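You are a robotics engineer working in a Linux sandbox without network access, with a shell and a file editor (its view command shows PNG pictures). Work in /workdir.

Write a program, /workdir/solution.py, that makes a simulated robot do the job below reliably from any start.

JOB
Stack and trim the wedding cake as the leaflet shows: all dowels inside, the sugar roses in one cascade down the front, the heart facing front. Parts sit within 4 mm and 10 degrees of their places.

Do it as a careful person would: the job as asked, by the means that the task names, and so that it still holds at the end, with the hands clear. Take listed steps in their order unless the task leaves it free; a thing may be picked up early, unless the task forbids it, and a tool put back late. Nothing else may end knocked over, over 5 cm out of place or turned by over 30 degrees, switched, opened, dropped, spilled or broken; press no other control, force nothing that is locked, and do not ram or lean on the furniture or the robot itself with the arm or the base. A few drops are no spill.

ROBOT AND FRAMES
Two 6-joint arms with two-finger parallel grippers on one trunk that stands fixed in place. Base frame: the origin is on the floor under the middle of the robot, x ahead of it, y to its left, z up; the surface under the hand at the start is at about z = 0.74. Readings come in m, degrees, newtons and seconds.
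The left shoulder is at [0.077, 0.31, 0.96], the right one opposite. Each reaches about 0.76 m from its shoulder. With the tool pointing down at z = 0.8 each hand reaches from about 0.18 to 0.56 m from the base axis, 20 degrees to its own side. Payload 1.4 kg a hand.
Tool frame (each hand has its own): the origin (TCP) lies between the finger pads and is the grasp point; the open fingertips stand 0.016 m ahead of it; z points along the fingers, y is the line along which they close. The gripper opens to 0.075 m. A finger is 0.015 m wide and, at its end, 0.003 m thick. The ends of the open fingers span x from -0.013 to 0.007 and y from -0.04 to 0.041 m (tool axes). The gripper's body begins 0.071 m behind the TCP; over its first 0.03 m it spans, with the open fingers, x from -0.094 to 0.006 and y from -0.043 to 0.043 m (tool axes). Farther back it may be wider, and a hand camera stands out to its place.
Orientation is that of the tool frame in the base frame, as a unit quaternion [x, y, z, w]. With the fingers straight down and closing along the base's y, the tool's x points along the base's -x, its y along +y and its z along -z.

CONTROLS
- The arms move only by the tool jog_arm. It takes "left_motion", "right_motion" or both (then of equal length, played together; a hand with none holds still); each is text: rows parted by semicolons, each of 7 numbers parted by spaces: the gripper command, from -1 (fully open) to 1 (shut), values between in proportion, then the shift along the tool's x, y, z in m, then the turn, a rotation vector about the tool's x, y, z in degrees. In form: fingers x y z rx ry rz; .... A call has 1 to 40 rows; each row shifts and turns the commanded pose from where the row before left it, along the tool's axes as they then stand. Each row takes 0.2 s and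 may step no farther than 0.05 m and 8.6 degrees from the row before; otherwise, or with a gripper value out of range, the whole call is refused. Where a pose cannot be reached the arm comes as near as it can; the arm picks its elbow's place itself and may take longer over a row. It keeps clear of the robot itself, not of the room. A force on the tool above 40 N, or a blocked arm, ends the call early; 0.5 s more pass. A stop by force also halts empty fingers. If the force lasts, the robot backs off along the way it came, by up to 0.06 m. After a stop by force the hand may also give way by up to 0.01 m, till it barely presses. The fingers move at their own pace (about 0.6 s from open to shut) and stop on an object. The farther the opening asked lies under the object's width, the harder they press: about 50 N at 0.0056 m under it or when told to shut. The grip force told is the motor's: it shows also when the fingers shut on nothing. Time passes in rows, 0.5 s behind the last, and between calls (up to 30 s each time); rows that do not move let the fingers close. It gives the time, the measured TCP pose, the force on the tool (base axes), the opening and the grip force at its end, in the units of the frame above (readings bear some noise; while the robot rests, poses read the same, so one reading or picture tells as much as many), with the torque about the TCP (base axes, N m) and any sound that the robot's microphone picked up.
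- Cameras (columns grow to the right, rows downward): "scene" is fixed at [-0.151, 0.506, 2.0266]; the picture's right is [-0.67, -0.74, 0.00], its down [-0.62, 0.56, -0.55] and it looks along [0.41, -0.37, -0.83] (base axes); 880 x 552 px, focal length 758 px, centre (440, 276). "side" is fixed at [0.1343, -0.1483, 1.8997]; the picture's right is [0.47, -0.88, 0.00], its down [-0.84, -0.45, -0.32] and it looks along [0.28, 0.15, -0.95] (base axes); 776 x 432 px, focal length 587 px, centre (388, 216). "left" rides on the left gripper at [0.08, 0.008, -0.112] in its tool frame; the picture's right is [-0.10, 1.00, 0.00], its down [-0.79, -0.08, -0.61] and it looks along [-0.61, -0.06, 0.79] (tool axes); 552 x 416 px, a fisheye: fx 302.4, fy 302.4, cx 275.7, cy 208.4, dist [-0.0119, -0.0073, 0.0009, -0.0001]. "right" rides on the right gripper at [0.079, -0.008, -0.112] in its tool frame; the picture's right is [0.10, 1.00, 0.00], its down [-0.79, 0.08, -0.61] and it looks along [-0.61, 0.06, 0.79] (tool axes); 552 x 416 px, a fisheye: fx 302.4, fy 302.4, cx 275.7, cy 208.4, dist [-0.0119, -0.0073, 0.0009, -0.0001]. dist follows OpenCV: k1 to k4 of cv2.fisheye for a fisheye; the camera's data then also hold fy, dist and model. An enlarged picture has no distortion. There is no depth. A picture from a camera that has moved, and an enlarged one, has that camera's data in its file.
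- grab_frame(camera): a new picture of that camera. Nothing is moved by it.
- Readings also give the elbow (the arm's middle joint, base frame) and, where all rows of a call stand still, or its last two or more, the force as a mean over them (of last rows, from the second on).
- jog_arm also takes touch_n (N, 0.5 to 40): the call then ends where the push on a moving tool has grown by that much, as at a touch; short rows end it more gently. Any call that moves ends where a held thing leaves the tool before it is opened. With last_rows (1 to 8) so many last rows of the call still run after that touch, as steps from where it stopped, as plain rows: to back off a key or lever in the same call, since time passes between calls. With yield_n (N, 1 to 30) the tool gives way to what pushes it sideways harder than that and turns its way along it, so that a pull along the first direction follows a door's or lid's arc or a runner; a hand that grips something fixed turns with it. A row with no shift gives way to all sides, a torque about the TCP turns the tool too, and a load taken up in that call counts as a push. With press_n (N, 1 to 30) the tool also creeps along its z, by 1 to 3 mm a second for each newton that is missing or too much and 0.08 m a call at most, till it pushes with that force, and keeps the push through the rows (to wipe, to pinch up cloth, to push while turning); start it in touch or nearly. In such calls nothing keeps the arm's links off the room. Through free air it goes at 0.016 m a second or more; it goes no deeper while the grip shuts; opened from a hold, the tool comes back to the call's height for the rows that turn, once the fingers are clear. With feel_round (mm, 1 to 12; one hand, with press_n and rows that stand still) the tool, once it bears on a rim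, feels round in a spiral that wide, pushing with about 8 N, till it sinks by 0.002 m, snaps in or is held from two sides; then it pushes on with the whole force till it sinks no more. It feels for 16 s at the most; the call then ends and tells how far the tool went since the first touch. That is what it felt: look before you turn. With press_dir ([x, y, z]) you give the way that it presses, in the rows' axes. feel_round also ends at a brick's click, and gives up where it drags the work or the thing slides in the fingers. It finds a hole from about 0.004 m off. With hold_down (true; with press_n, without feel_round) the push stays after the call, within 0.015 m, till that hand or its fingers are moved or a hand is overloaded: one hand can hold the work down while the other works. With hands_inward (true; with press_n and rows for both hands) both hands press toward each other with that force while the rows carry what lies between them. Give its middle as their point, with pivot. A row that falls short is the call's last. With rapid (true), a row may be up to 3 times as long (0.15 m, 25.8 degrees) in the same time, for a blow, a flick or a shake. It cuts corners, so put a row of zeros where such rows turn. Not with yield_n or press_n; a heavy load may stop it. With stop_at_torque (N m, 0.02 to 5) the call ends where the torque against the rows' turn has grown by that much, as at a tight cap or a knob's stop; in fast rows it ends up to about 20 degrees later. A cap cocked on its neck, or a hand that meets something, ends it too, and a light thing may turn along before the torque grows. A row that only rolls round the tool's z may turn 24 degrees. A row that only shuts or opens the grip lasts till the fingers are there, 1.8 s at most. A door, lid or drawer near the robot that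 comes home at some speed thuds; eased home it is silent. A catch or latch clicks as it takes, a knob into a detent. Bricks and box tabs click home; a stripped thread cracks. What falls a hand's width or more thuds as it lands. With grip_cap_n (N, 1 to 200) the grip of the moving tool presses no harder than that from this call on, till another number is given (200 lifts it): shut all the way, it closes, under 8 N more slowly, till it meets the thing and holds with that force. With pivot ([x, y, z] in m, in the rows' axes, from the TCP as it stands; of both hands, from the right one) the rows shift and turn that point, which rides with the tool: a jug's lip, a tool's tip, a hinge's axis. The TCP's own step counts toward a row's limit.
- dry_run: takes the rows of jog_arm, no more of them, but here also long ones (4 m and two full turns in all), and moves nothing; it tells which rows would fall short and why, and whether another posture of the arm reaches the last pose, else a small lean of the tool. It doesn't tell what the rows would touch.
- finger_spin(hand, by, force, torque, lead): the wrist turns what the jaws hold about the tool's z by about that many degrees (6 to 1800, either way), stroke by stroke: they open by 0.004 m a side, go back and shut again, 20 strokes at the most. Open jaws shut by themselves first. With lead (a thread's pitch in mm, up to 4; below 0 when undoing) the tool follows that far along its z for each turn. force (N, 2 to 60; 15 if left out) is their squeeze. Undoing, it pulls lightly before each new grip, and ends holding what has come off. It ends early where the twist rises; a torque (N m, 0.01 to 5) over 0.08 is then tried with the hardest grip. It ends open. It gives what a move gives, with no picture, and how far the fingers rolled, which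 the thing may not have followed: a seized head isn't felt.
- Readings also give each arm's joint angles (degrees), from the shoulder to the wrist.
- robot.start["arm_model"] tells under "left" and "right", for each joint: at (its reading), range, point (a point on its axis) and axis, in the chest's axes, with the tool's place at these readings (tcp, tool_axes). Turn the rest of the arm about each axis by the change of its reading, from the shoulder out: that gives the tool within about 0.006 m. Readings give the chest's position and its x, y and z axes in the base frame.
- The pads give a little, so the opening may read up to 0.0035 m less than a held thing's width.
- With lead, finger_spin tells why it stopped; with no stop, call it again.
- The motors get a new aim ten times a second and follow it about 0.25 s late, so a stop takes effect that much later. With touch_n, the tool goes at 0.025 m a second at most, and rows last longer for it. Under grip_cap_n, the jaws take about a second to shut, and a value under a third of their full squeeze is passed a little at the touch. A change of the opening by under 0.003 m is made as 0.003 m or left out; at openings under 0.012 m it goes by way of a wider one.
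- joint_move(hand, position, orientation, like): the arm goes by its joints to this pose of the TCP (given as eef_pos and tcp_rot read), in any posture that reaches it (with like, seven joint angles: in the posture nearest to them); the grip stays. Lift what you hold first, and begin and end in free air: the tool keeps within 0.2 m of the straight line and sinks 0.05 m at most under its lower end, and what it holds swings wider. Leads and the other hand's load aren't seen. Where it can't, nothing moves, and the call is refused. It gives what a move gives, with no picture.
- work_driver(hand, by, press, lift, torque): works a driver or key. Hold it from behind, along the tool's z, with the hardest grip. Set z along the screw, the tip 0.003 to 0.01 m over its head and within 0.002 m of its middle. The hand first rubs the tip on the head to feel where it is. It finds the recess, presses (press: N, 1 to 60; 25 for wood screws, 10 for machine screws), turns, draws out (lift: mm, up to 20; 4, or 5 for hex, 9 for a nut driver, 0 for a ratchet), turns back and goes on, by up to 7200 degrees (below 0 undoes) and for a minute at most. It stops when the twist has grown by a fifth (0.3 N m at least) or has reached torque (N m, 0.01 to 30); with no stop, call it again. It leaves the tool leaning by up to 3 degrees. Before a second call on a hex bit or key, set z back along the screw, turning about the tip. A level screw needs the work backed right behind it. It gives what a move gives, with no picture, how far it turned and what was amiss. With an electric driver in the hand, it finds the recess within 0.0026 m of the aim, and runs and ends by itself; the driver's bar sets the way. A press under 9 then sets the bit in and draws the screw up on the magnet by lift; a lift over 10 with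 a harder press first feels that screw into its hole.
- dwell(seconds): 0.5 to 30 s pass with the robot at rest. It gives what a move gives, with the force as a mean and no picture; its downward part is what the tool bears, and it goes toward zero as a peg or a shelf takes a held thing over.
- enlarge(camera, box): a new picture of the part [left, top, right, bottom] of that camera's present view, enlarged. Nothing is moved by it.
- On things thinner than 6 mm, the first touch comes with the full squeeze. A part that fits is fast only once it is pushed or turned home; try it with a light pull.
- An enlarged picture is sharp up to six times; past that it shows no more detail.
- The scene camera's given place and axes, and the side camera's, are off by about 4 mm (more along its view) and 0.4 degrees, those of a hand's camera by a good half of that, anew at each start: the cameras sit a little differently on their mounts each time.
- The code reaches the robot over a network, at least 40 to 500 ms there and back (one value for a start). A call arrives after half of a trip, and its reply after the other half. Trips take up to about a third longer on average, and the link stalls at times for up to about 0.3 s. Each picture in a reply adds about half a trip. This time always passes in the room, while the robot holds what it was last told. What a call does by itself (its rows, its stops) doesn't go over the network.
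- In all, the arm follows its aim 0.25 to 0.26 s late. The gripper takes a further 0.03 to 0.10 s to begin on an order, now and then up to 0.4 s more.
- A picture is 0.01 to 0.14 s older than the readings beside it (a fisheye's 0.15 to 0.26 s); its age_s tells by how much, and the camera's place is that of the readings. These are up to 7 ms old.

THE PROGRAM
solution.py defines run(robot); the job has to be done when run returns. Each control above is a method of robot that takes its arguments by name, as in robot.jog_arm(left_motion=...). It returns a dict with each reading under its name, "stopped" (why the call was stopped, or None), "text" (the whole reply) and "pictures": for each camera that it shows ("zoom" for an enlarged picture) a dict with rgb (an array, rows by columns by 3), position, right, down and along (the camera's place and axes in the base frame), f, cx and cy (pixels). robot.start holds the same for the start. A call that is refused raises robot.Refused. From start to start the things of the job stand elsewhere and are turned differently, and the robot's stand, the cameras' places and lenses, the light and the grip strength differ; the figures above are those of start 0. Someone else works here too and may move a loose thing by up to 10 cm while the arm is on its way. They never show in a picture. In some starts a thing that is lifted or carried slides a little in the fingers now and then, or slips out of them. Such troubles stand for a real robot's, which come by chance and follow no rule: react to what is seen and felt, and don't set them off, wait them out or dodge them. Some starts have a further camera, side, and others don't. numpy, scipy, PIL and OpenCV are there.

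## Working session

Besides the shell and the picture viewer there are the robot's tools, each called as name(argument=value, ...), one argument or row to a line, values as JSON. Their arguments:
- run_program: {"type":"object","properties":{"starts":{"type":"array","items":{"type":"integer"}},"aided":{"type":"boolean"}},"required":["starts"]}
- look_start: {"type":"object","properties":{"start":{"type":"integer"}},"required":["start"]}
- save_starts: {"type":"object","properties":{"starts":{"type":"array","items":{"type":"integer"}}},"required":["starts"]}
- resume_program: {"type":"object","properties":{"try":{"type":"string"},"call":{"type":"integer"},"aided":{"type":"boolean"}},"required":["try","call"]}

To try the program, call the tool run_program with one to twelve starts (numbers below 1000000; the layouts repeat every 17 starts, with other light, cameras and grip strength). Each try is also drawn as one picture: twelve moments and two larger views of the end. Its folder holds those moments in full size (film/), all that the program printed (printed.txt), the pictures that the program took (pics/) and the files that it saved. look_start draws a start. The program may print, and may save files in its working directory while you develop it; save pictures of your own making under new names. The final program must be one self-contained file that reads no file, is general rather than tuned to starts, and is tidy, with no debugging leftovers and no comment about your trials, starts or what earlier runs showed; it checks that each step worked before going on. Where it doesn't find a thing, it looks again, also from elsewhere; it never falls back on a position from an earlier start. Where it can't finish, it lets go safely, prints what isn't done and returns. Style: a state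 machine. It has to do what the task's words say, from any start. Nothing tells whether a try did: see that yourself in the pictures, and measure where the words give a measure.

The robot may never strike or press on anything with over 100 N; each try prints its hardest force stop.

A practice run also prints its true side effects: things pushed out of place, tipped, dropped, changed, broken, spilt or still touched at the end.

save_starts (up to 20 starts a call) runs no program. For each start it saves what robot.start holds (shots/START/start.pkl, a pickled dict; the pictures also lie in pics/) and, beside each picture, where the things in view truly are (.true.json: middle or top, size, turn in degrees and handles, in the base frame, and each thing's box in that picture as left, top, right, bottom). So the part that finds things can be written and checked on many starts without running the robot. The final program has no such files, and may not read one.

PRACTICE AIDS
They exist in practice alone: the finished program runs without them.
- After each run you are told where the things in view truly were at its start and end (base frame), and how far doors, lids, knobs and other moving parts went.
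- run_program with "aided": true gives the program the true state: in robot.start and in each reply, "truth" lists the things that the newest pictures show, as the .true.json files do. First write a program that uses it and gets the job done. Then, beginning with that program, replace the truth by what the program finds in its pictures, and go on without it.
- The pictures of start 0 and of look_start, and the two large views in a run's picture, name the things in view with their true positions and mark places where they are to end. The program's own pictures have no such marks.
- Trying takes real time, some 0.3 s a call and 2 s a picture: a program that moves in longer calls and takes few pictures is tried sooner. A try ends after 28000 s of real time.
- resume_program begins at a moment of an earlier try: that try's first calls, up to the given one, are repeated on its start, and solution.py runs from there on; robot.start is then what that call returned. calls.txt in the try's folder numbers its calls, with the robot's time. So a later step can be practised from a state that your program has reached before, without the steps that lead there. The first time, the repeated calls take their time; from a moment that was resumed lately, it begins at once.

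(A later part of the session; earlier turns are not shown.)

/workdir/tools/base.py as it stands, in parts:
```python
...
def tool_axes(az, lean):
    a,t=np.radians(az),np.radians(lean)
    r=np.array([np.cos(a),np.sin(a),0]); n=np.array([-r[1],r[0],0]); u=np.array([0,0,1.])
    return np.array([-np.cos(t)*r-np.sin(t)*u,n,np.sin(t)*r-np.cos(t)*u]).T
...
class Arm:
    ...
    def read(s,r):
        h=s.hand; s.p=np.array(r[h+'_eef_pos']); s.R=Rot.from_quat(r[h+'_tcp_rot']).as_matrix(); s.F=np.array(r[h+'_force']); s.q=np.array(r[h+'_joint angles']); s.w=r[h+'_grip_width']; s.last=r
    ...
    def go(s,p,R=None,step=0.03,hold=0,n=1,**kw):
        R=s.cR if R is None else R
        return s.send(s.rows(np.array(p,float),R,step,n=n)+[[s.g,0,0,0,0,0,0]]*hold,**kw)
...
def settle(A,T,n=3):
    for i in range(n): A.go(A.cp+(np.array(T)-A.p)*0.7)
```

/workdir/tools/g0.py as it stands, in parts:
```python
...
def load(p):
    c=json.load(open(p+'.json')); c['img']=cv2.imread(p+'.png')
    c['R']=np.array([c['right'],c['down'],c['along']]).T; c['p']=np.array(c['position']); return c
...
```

```bash
cd /workdir && ls && ls runs tools my 2>/dev/null && cat tools/base.py && cat tools/e1.py
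```

```text
my
pics
runs
shots
solution.py
start0
tools
my:
m1.png
m2.png
m3.png

runs:
002_start0
003_start0
004_start0
005_start0
005_start2
006_start0
007_start0
008_start0
009_start0
010_start0
011_start0
011_start102
011_start119
011_start17
011_start34
011_start51
011_start68
011_start85

tools:
a1.py
a2.py
base.py
e1.py
g0.py
mont.py
zm.py
import time, pickle
import numpy as np, cv2
from scipy.spatial.transform import Rotation as Rot
np.set_printoptions(precision=4,suppress=True,linewidth=200)
SIDE={'left':1,'right':-1}
def tool_axes(az, lean):
    a,t=np.radians(az),np.radians(lean)
    r=np.array([np.cos(a),np.sin(a),0]); n=np.array([-r[1],r[0],0]); u=np.array([0,0,1.])
    return np.array([-np.cos(t)*r-np.sin(t)*u,n,np.sin(t)*r-np.cos(t)*u]).T
def ik(hand,p,R):
    w=p-R@np.array([0.044,0,0.1664])-np.array([0.06,0.3*SIDE[hand],0.96])
    az=np.arctan2(w[1],w[0]); r=np.array([np.cos(az),np.sin(az),0]); n=np.array([-r[1],r[0],0]); u=np.array([0,0,1.])
    z=R[:,2]; beta=np.arcsin(z@n); phi=np.arctan2(z@r,z@u)%(2*np.pi)
    ax=np.cos(phi)*r-np.sin(phi)*u
    roll=np.arctan2(R[:,0]@np.cross(z,ax),R[:,0]@ax)
    h=w@r-0.02-0.0738*np.sin(phi); v=w[2]-0.0738*np.cos(phi); d=np.hypot(h,v)
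    l1,l2=0.26404,0.25225
    if d>l1+l2: return None,d
    el=np.arccos((d*d-l1*l1-l2*l2)/(2*l1*l2)); sh=np.arctan2(h,v)-np.arctan2(l2*np.sin(el),l1+l2*np.cos(el))
    q=np.degrees([az,sh,el,phi-sh-el,beta,roll]); q[2]+=13.75; q[3]-=13.75
    return q,d
class Arm:
    def __init__(s,robot,hand):
        s.robot,s.hand=robot,hand; s.read(robot.start); s.cp,s.cR=s.p.copy(),s.R.copy(); s.g=-1
    def read(s,r):
        h=s.hand; s.p=np.array(r[h+'_eef_pos']); s.R=Rot.from_quat(r[h+'_tcp_rot']).as_matrix(); s.F=np.array(r[h+'_force']); s.q=np.array(r[h+'_joint angles']); s.w=r[h+'_grip_width']; s.last=r
    def rows(s,p,R,step=0.03,turn=7,n=1):
        rv=Rot.from_matrix(s.cR.T@R).as_rotvec(); n=max(n,int(np.ceil(np.linalg.norm(p-s.cp)/step)),int(np.ceil(np.degrees(np.linalg.norm(rv))/turn)))
        dp=(p-s.cp)/n; dR=Rot.from_rotvec(rv/n).as_matrix(); o=[]
        for i in range(n):
            o.append([s.g,*(s.cR.T@dp),*np.degrees(rv/n)]); s.cp=s.cp+dp; s.cR=s.cR@dR
        return o
    def send(s,rows,**kw):
        r=s.robot.jog_arm(**{s.hand+'_motion':'; '.join(' '.join('%.6f'%v for v in row) for row in rows)},**kw); s.read(r)
        if r['stopped'] or np.linalg.norm(s.p-s.cp)>0.045:
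            print('RESYNC',r['stopped'],s.p-s.cp); s.cp,s.cR=s.p.copy(),s.R.copy()
        return r
    def go(s,p,R=None,step=0.03,hold=0,n=1,**kw):
        R=s.cR if R is None else R
        return s.send(s.rows(np.array(p,float),R,step,n=n)+[[s.g,0,0,0,0,0,0]]*hold,**kw)
    def rep(s,tag=''):
        print(tag,'t',s.last['time'],'cmd',s.cp,'err mm',np.round((s.p-s.cp)*1000,1),'rot',np.round(np.degrees(Rot.from_matrix(s.R@s.cR.T).as_rotvec()),2),'F',s.F,'q',s.q,'w',s.w,s.last['stopped'] or '')
def fk(hand,q):
    az,sh,el,wr,beta,roll=np.radians(q); el-=np.radians(13.75); wr+=np.radians(13.75)
    r=np.array([np.cos(az),np.sin(az),0]); n=np.array([-r[1],r[0],0]); u=np.array([0,0,1.])
    D=lambda a: np.sin(a)*r+np.cos(a)*u
    phi=sh+el+wr
    w=np.array([0.06,0.3*SIDE[hand],0.96])+0.02*r+0.26404*D(sh)+0.25225*D(sh+el)+0.0738*D(phi)
    z=np.cos(beta)*D(phi)+np.sin(beta)*n; ax=np.cos(phi)*r-np.sin(phi)*u
    x=np.cos(roll)*ax+np.sin(roll)*np.cross(z,ax); R=np.array([x,np.cross(z,x),z]).T
    return w+R@np.array([0.044,0,0.1664]),R
def aim(robot,cam,P,half,pic=None):
    """enlarge around base point P"""
    c=pic or robot.grab_frame(camera=cam)['pictures'][cam]
    v=np.array([c['right'],c['down'],c['along']])@(np.array(P)-c['position'])
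    if c.get('model')=='fisheye':
        th=np.arctan2(np.hypot(v[0],v[1]),v[2]); k=c['f']*th/np.hypot(v[0],v[1])
    else: k=c['f']/v[2]
    u,w=c['cx']+k*v[0],c['cy']+k*v[1]; H,W=c['rgb'].shape[:2]
    box=[max(0,u-half),max(0,w-half),min(W,u+half),min(H,w+half)]
    try: return robot.enlarge(camera=cam,box=[int(b) for b in box])['pictures']['zoom']
    except Exception as e: print('aim',e)
def settle(A,T,n=3):
    for i in range(n): A.go(A.cp+(np.array(T)-A.p)*0.7)
def run(robot):
    import os
    n=int(os.getcwd().split('start')[-1])//17
    L=Arm(robot,'left'); Q=Arm(robot,'right')
    def st(A,name=None):
        t=[x for x in A.last['truth'] if name and name in x['name']]
        return '| w %.1f f %.1f %s'%(A.w*1000,A.last[A.hand+'_finger_force'],(A.p[2],t[0]['centre'][2],t[0]['tilt']) if t else '')
    def G(w): return 1-2*w/0.075
    mode,v=[('cap',3),('cap',4),('cap',5),('cap',6),('cap',7),('pos',0.010),('pos',0.009),('both',5)][n]
    for A,name,az,z in ((Q,'small',33,0.812),(L,'medium',0,0.824)):
        t=[x for x in robot.start['truth'] if name in x['name']][0]
        P=np.array(t['centre'][:2]+[z]); az=(t['yaw']+45)%90-45
        A.g=G(0.026); A.go(P+[0,0,0.1],tool_axes(az,25)); robot.grab_frame(camera=A.hand)
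        A.go(P+[0,0,0.005],step=0.02); settle(A,P,2); robot.enlarge(camera=A.hand,box=[126,0,426,300])
        s='%s %s %s'%(name,mode,v)
        if mode=='pos': A.g=G(v); A.go(A.cp,n=8)
        elif mode=='cap': A.g=1; A.go(A.cp,n=12,grip_cap_n=v)
        else: A.g=G(0.009); A.go(A.cp,n=12,grip_cap_n=v)
        s+=st(A)
        A.read(robot.dwell(seconds=1)); s+=st(A)
        A.read(robot.dwell(seconds=3)); s+=st(A); robot.enlarge(camera=A.hand,box=[126,0,426,300])
        A.go(A.cp,n=2); s+=st(A)
        c=A.cp.copy()
        A.go(A.cp+[0,0,0.05],step=0.008,hold=5); s+=st(A,name)
        A.read(robot.dwell(seconds=10)); s+=st(A,name); robot.enlarge(camera=A.hand,box=[126,0,426,300])
        A.go(c+[0,0,0.005],step=0.008); s+=st(A)
        print(s)
        A.g=G(0.04); A.go(A.cp,n=2); robot.enlarge(camera=A.hand,box=[126,0,426,300]); A.go(A.cp+[0,0,0.1])
```

View /workdir/start0/pics/000_scene.png

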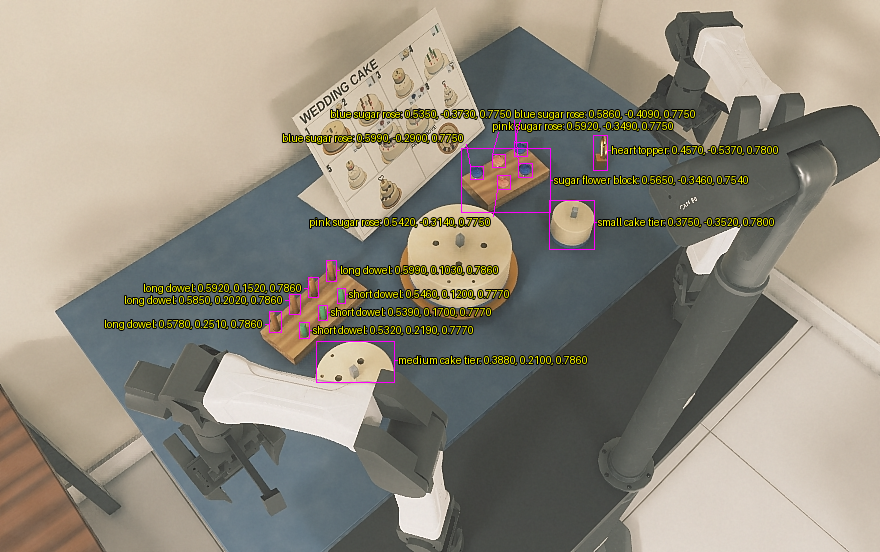

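```bash
cd /workdir && for d in runs/011_start*; do echo $d; cat $d/printed.txt | cut -c1-400; done; ls runs/011_start0 runs/011_start0/pics; cat runs/011_start0/calls.txt | cut -c1-220
```

```text
runs/011_start0
small cap 3| w 8.4 f 34.7 | w 6.0 f 4.6 | w 6.2 f 6.2 | w 6.2 f 6.0 | w 6.2 f 6.0 (np.float64(0.848), 0.816, 2)| w 6.2 f 6.1 (np.float64(0.8491), 0.817, 1)| w 6.2 f 5.9 
RESYNC stopped in row 12 (left hand): the held thing left the tool; the commanded pose is now the measured one [-0.0047  0.002  -0.005 ]
medium cap 3| w 10.6 f 3.4 | w 10.6 f 3.3 | w 10.6 f 3.2 | w 10.6 f 3.8 | w 0.0 f 28.4 (np.float64(0.8651), 0.786, 0)| w 0.0 f 29.3 (np.float64(0.8651), 0.786, 0)| w 0.0 f 29.2 
runs/011_start102
RESYNC stopped in row 5 (right hand): the held thing left the tool; the commanded pose is now the measured one [ 0.0012 -0.0021  0.0029]
small pos 0.009| w 9.1 f 1.9 | w 9.5 f 4.0 | w 9.5 f 3.5 | w 9.5 f 3.7 | w 9.3 f 3.4 (np.float64(0.8519), 0.82, 1)| w 9.3 f 3.7 (np.float64(0.8528), 0.821, 1)| w 9.3 f 3.2 
RESYNC stopped in row 1 (left hand): the held thing left the tool; the commanded pose is now the measured one [ 0.0029 -0.0015  0.0045]
medium pos 0.009| w 9.7 f 8.6 | w 7.3 f 43.2 | w 8.9 f 0.1 | w 8.9 f 0.8 | w 8.8 f 0.1 (np.float64(0.8672), 0.786, 0)| w 8.8 f 0.1 (np.float64(0.8682), 0.786, 0)| w 8.8 f 0.6 
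runs/011_start119
RESYNC stopped in row 9 (right hand): the held thing left the tool; the commanded pose is now the measured one [ 0.0016 -0.0004  0.0032]
small both 5| w 7.6 f 19.3 | w 9.5 f 1.1 | w 9.5 f 1.5 | w 9.1 f 0.6 | w 9.1 f 0.0 (np.float64(0.8552), 0.78, 0)| w 9.1 f 0.1 (np.float64(0.8562), 0.78, 0)| w 9.1 f 0.0 
RESYNC stopped in row 1 (left hand): the held thing left the tool; the commanded pose is now the measured one [-0.0096  0.003   0.0325]
medium both 5| w 10.3 f 4.4 | w 10.3 f 4.3 | w 10.3 f 4.3 | w 10.3 f 4.3 | w 10.3 f 4.5 (np.float64(0.8503), 0.801, 0)| w 9.5 f 0.0 (np.float64(0.8569), 0.786, 0)| w 9.5 f 0.0 
runs/011_start17
small cap 4| w 10.8 f 3.6 | w 10.8 f 3.7 | w 10.8 f 3.4 | w 10.8 f 3.6 | w 5.9 f 5.2 (np.float64(0.8487), 0.815, 1)| w 5.9 f 5.1 (np.float64(0.8494), 0.816, 1)| w 6.0 f 5.5 
medium cap 4| w 10.1 f 5.5 | w 10.1 f 6.2 | w 10.1 f 5.5 | w 10.1 f 5.3 | w 9.9 f 4.8 (np.float64(0.8504), 0.807, 0)| w 9.9 f 4.1 (np.float64(0.8513), 0.807, 1)| w 10.1 f 5.0 
runs/011_start34
small cap 5| w 10.2 f 5.3 | w 10.2 f 5.2 | w 10.2 f 4.9 | w 10.2 f 5.1 | w 10.2 f 4.2 (np.float64(0.8484), 0.815, 1)| w 10.2 f 3.4 (np.float64(0.8494), 0.816, 1)| w 10.2 f 3.6 
RESYNC stopped in row 12 (left hand): the held thing left the tool; the commanded pose is now the measured one [-0.0062  0.0018 -0.0066]
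medium cap 5| w 10.9 f 3.4 | w 10.9 f 2.7 | w 10.9 f 2.9 | w 10.9 f 3.0 | w 0.0 f 23.4 (np.float64(0.8637), 0.786, 0)| w 0.0 f 23.2 (np.float64(0.8634), 0.786, 0)| w 0.0 f 22.8 
runs/011_start51
small cap 6| w 6.3 f 29.3 | w 6.3 f 6.4 | w 6.3 f 6.2 | w 6.3 f 6.2 | w 6.3 f 6.2 (np.float64(0.8485), 0.817, 2)| w 6.3 f 6.4 (np.float64(0.8493), 0.818, 2)| w 6.3 f 6.2 
medium cap 6| w 9.5 f 16.0 | w 6.1 f 26.1 | w 6.3 f 6.8 | w 6.3 f 7.3 | w 6.3 f 6.6 (np.float64(0.8512), 0.811, 2)| w 6.3 f 6.8 (np.float64(0.8522), 0.812, 1)| w 6.3 f 6.7 
runs/011_start68
small cap 7| w 5.7 f 4.0 | w 6.2 f 6.2 | w 6.2 f 5.9 | w 6.2 f 6.5 | w 6.2 f 6.2 (np.float64(0.8511), 0.82, 2)| w 6.2 f 6.3 (np.float64(0.8522), 0.82, 2)| w 6.2 f 6.1 
medium cap 7| w 7.3 f 27.7 | w 6.2 f 5.3 | w 6.2 f 6.9 | w 6.2 f 6.9 | w 6.2 f 6.1 (np.float64(0.8521), 0.813, 2)| w 6.2 f 6.2 (np.float64(0.8531), 0.814, 1)| w 6.2 f 6.5 
runs/011_start85
RESYNC stopped in row 4 (right hand): the held thing left the tool; the commanded pose is now the measured one [-0.0102  0.0004 -0.0376]
small pos 0.01| w 10.3 f 5.8 | w 10.3 f 6.1 | w 10.3 f 6.1 | w 10.3 f 6.3 | w 10.0 f 4.2 (np.float64(0.8208), 0.787, 1)| w 10.0 f 4.5 (np.float64(0.8205), 0.787, 2)| w 10.1 f 5.0 
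RESYNC stopped in row 7 (left hand): the held thing left the tool; the commanded pose is now the measured one [0.0027 0.0003 0.0056]
medium pos 0.01| w 12.5 f 0.1 | w 9.0 f 1.7 | w 9.4 f 0.1 | w 9.4 f 0.0 | w 9.4 f 0.1 (np.float64(0.8676), 0.786, 0)| w 9.4 f 0.0 (np.float64(0.8689), 0.786, 0)| w 9.4 f 0.2 
runs/011_start0:
calls.txt
film
film.png
pics
printed.txt
solution.py

runs/011_start0/pics:
000_left.json
000_left.png
000_right.json
000_right.png
000_scene.json
000_scene.png
000_side.json
000_side.png
002_right.json
002_right.png
007_zoom.json
007_zoom.png
013_zoom.json
013_zoom.png
018_zoom.json
018_zoom.png
021_zoom.json
021_zoom.png
025_left.json
025_left.png
030_zoom.json
030_zoom.png
036_zoom.json
036_zoom.png
042_zoom.json
042_zoom.png
045_zoom.json
045_zoom.png
1 2.3 s jog_arm
2 2.7 s grab_frame
3 4.7 s jog_arm
4 5.7 s jog_arm
5 6.8 s jog_arm
6 7.0 s enlarge
7 12.2 s jog_arm
8 14.0 s dwell
9 17.8 s dwell
10 18.1 s enlarge
11 19.5 s jog_arm
12 22.8 s jog_arm
13 33.6 s dwell
14 34.0 s enlarge
15 36.2 s jog_arm
16 37.6 s jog_arm
17 37.9 s enlarge
18 39.7 s jog_arm
19 42.5 s jog_arm
20 42.9 s grab_frame
21 44.9 s jog_arm
22 45.9 s jog_arm
23 47.0 s jog_arm
24 47.3 s enlarge
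25 51.7 s jog_arm
26 53.5 s dwell
27 57.4 s dwell
28 57.7 s enlarge
29 59.0 s jog_arm
30 62.4 s jog_arm
31 73.2 s dwell
32 73.6 s enlarge
33 75.7 s jog_arm
34 77.2 s jog_arm
35 77.5 s enlarge
36 79.3 s jog_arm
```

```bash
cd /workdir && python3 -c "
import json,glob
t=json.load(open(glob.glob('shots/0/*scene*.true.json')[0] if glob.glob('shots/0/*scene*.true.json') else glob.glob('shots/0/pics/*scene*.true.json')[0]))
print(json.dumps(t)[:6000])
"; ls shots/0 shots/0/pics; ls pics | head
```

```text
{"time_s": 0.0, "things": [{"name": "long dowel", "centre": [0.578, 0.251, 0.786], "size": [0.012, 0.012, 0.076], "yaw": -82.0, "tilt": 0, "foot_top_z": [0.748, 0.824], "box": [269, 311, 281, 332]}, {"name": "long dowel", "centre": [0.585, 0.202, 0.786], "size": [0.012, 0.012, 0.076], "yaw": -82.0, "tilt": 0, "foot_top_z": [0.748, 0.824], "box": [289, 294, 300, 314]}, {"name": "long dowel", "centre": [0.592, 0.152, 0.786], "size": [0.012, 0.012, 0.076], "yaw": -82.0, "tilt": 0, "foot_top_z": [0.748, 0.824], "box": [308, 277, 318, 297]}, {"name": "long dowel", "centre": [0.599, 0.103, 0.786], "size": [0.012, 0.012, 0.076], "yaw": -82.0, "tilt": 0, "foot_top_z": [0.748, 0.824], "box": [326, 260, 336, 281]}, {"name": "medium cake tier", "centre": [0.388, 0.21, 0.786], "size": [0.14, 0.14, 0.092], "yaw": 90.0, "tilt": 0, "foot_top_z": [0.74, 0.832], "box": [316, 341, 394, 382]}, {"name": "short dowel", "centre": [0.532, 0.219, 0.777], "size": [0.012, 0.012, 0.058], "yaw": -82.0, "tilt": 0, "foot_top_z": [0.748, 0.806], "box": [299, 322, 309, 338]}, {"name": "short dowel", "centre": [0.539, 0.17, 0.777], "size": [0.012, 0.012, 0.058], "yaw": -82.0, "tilt": 0, "foot_top_z": [0.748, 0.806], "box": [318, 305, 327, 320]}, {"name": "short dowel", "centre": [0.546, 0.12, 0.777], "size":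 [0.012, 0.012, 0.058], "yaw": -82.0, "tilt": 0, "foot_top_z": [0.748, 0.806], "box": [337, 288, 345, 303]}, {"name": "small cake tier", "centre": [0.375, -0.352, 0.78], "size": [0.085, 0.085, 0.08], "yaw": -147.0, "tilt": 0, "foot_top_z": [0.74, 0.82], "box": [549, 200, 594, 249]}, {"name": "blue sugar rose", "centre": [0.599, -0.29, 0.775], "size": [0.031, 0.031, 0.046], "yaw": -96.0, "tilt": 0, "foot_top_z": [0.752, 0.798], "box": [470, 166, 483, 179]}, {"name": "pink sugar rose", "centre": [0.592, -0.349, 0.775], "size": [0.031, 0.031, 0.046], "yaw": -96.0, "tilt": 0, "foot_top_z": [0.752, 0.798], "box": [492, 154, 505, 167]}, {"name": "blue sugar rose", "centre": [0.586, -0.409, 0.775], "size": [0.031, 0.031, 0.046], "yaw": -96.0, "tilt": 0, "foot_top_z": [0.752, 0.798], "box": [514, 142, 527, 156]}, {"name": "pink sugar rose", "centre": [0.542, -0.314, 0.775], "size": [0.031, 0.031, 0.046], "yaw": -96.0, "tilt": 0, "foot_top_z": [0.752, 0.798], "box": [497, 175, 510, 189]}, {"name": "blue sugar rose", "centre": [0.535, -0.373, 0.775], "size": [0.031, 0.031, 0.046], "yaw": -96.0, "tilt": 0, "foot_top_z": [0.752, 0.798], "box": [518, 163, 532, 177]}, {"name": "heart topper", "centre": [0.457, -0.537, 0.78], "size": [0.061, 0.022, 0.081], "yaw": 138.0, "tilt": 0, "foot_top_z": [0.74, 0.821], "box": [593, 135, 607, 170]}, {"name": "sugar flower block", "centre": [0.565, -0.346, 0.754], "size": [0.17, 0.095, 0.028], "yaw": -96.0, "tilt": 0, "foot_top_z": [0.74, 0.768], "box": [461, 148, 550, 212]}]}
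shots/0:
pics
start.pkl

shots/0/pics:
000_left.json
000_left.png
000_left.true.json
000_right.json
000_right.png
000_right.true.json
000_scene.json
000_scene.png
000_scene.true.json
000_side.json
000_side.png
000_side.true.json
```

```bash
cd /workdir && cat > tools/e2.py <<'EOF'
def run(robot):
    import os
    n=int(os.getcwd().split('start')[-1])//17-10
    L=Arm(robot,'left'); Q=Arm(robot,'right')
    def st(A): return '%.1f/%.1f '%(A.w*1000,A.last[A.hand+'_finger_force'])
    def G(w): return 1-2*w/0.075
    M=[('cap',5,45,.030),('cap',6,45,.030),('cap',7,45,.030),('pos',.0145,45,.030),('pos',.0135,45,.022),('cap',5,0,.020),('cap',5,0,.040),
       ('pos',.0100,0,.020),('pos',.0100,0,.0160),('pos',.0096,0,.020),('pos',.0104,0,.020),('cap',6,30,.030)]
    mode,v,off,w0=M[n%len(M)]
    for A,name,z in ((Q,'small',0.812),(L,'medium',0.824)):
        s='%s %s %s %s %s: '%(name,mode,v,off,w0)
        A.read(robot.dwell(seconds=0.5))
        t=[x for x in robot.start['truth'] if name in x['name']][0]
        P=np.array(t['centre'][:2]+[z]); az=(t['yaw']+off+50)%90-50
        A.g=G(0.034); A.go(P+[0,0,0.1],tool_axes(az,25)); robot.grab_frame(camera=A.hand)
        A.go(P+[0,0,0.005],step=0.02); settle(A,P,2)
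        for k in range(5):
            A.g=G(w0); A.go(A.cp,n=1)
            if mode=='pos': A.g=G(v); A.go(A.cp,n=1)
            else: A.g=1; A.go(A.cp,n=1,grip_cap_n=v)
            s+='| '+st(A)
            for i in range(3): A.read(robot.dwell(seconds=0.5)); s+=st(A)
            if k==0: robot.enlarge(camera=A.hand,box=[126,0,426,300])
            if k in (1,4):
                c=A.cp.copy()
                A.go(A.cp+[0,0,0.05],step=0.008,hold=5); s+='up '+st(A)
                A.read(robot.dwell(seconds=10)); s+=st(A)
                t=[x for x in A.last['truth'] if name in x['name']][0]; s+='dz %.0f yaw %.0f '%((t['foot_top_z'][0]-0.74)*1000,t['yaw'])
                A.go(c+[0,0,0.005],step=0.008); s+=st(A)
            bad=A.w<0.009
            A.g=G(0.04); A.go(A.cp,n=1)
            if bad: break
            if k==1: settle(A,P,2)
        robot.enlarge(camera=A.hand,box=[126,0,426,300]); A.go(A.cp+[0,0,0.1])
        open('log.txt','a').write(s+'\n')
EOF
sed -i "s/print('RESYNC',r\['stopped'\],s.p-s.cp)/open('log.txt','a').write('RESYNC %s\\\\n'%(r['stopped'] or '')[:60])/" tools/base.py; grep -n RESYNC tools/base.py; cat tools/base.py tools/e2.py > solution.py
```

```text
36:            open('log.txt','a').write('RESYNC %s\n'%(r['stopped'] or '')[:60]); s.cp,s.cR=s.p.copy(),s.R.copy()
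```

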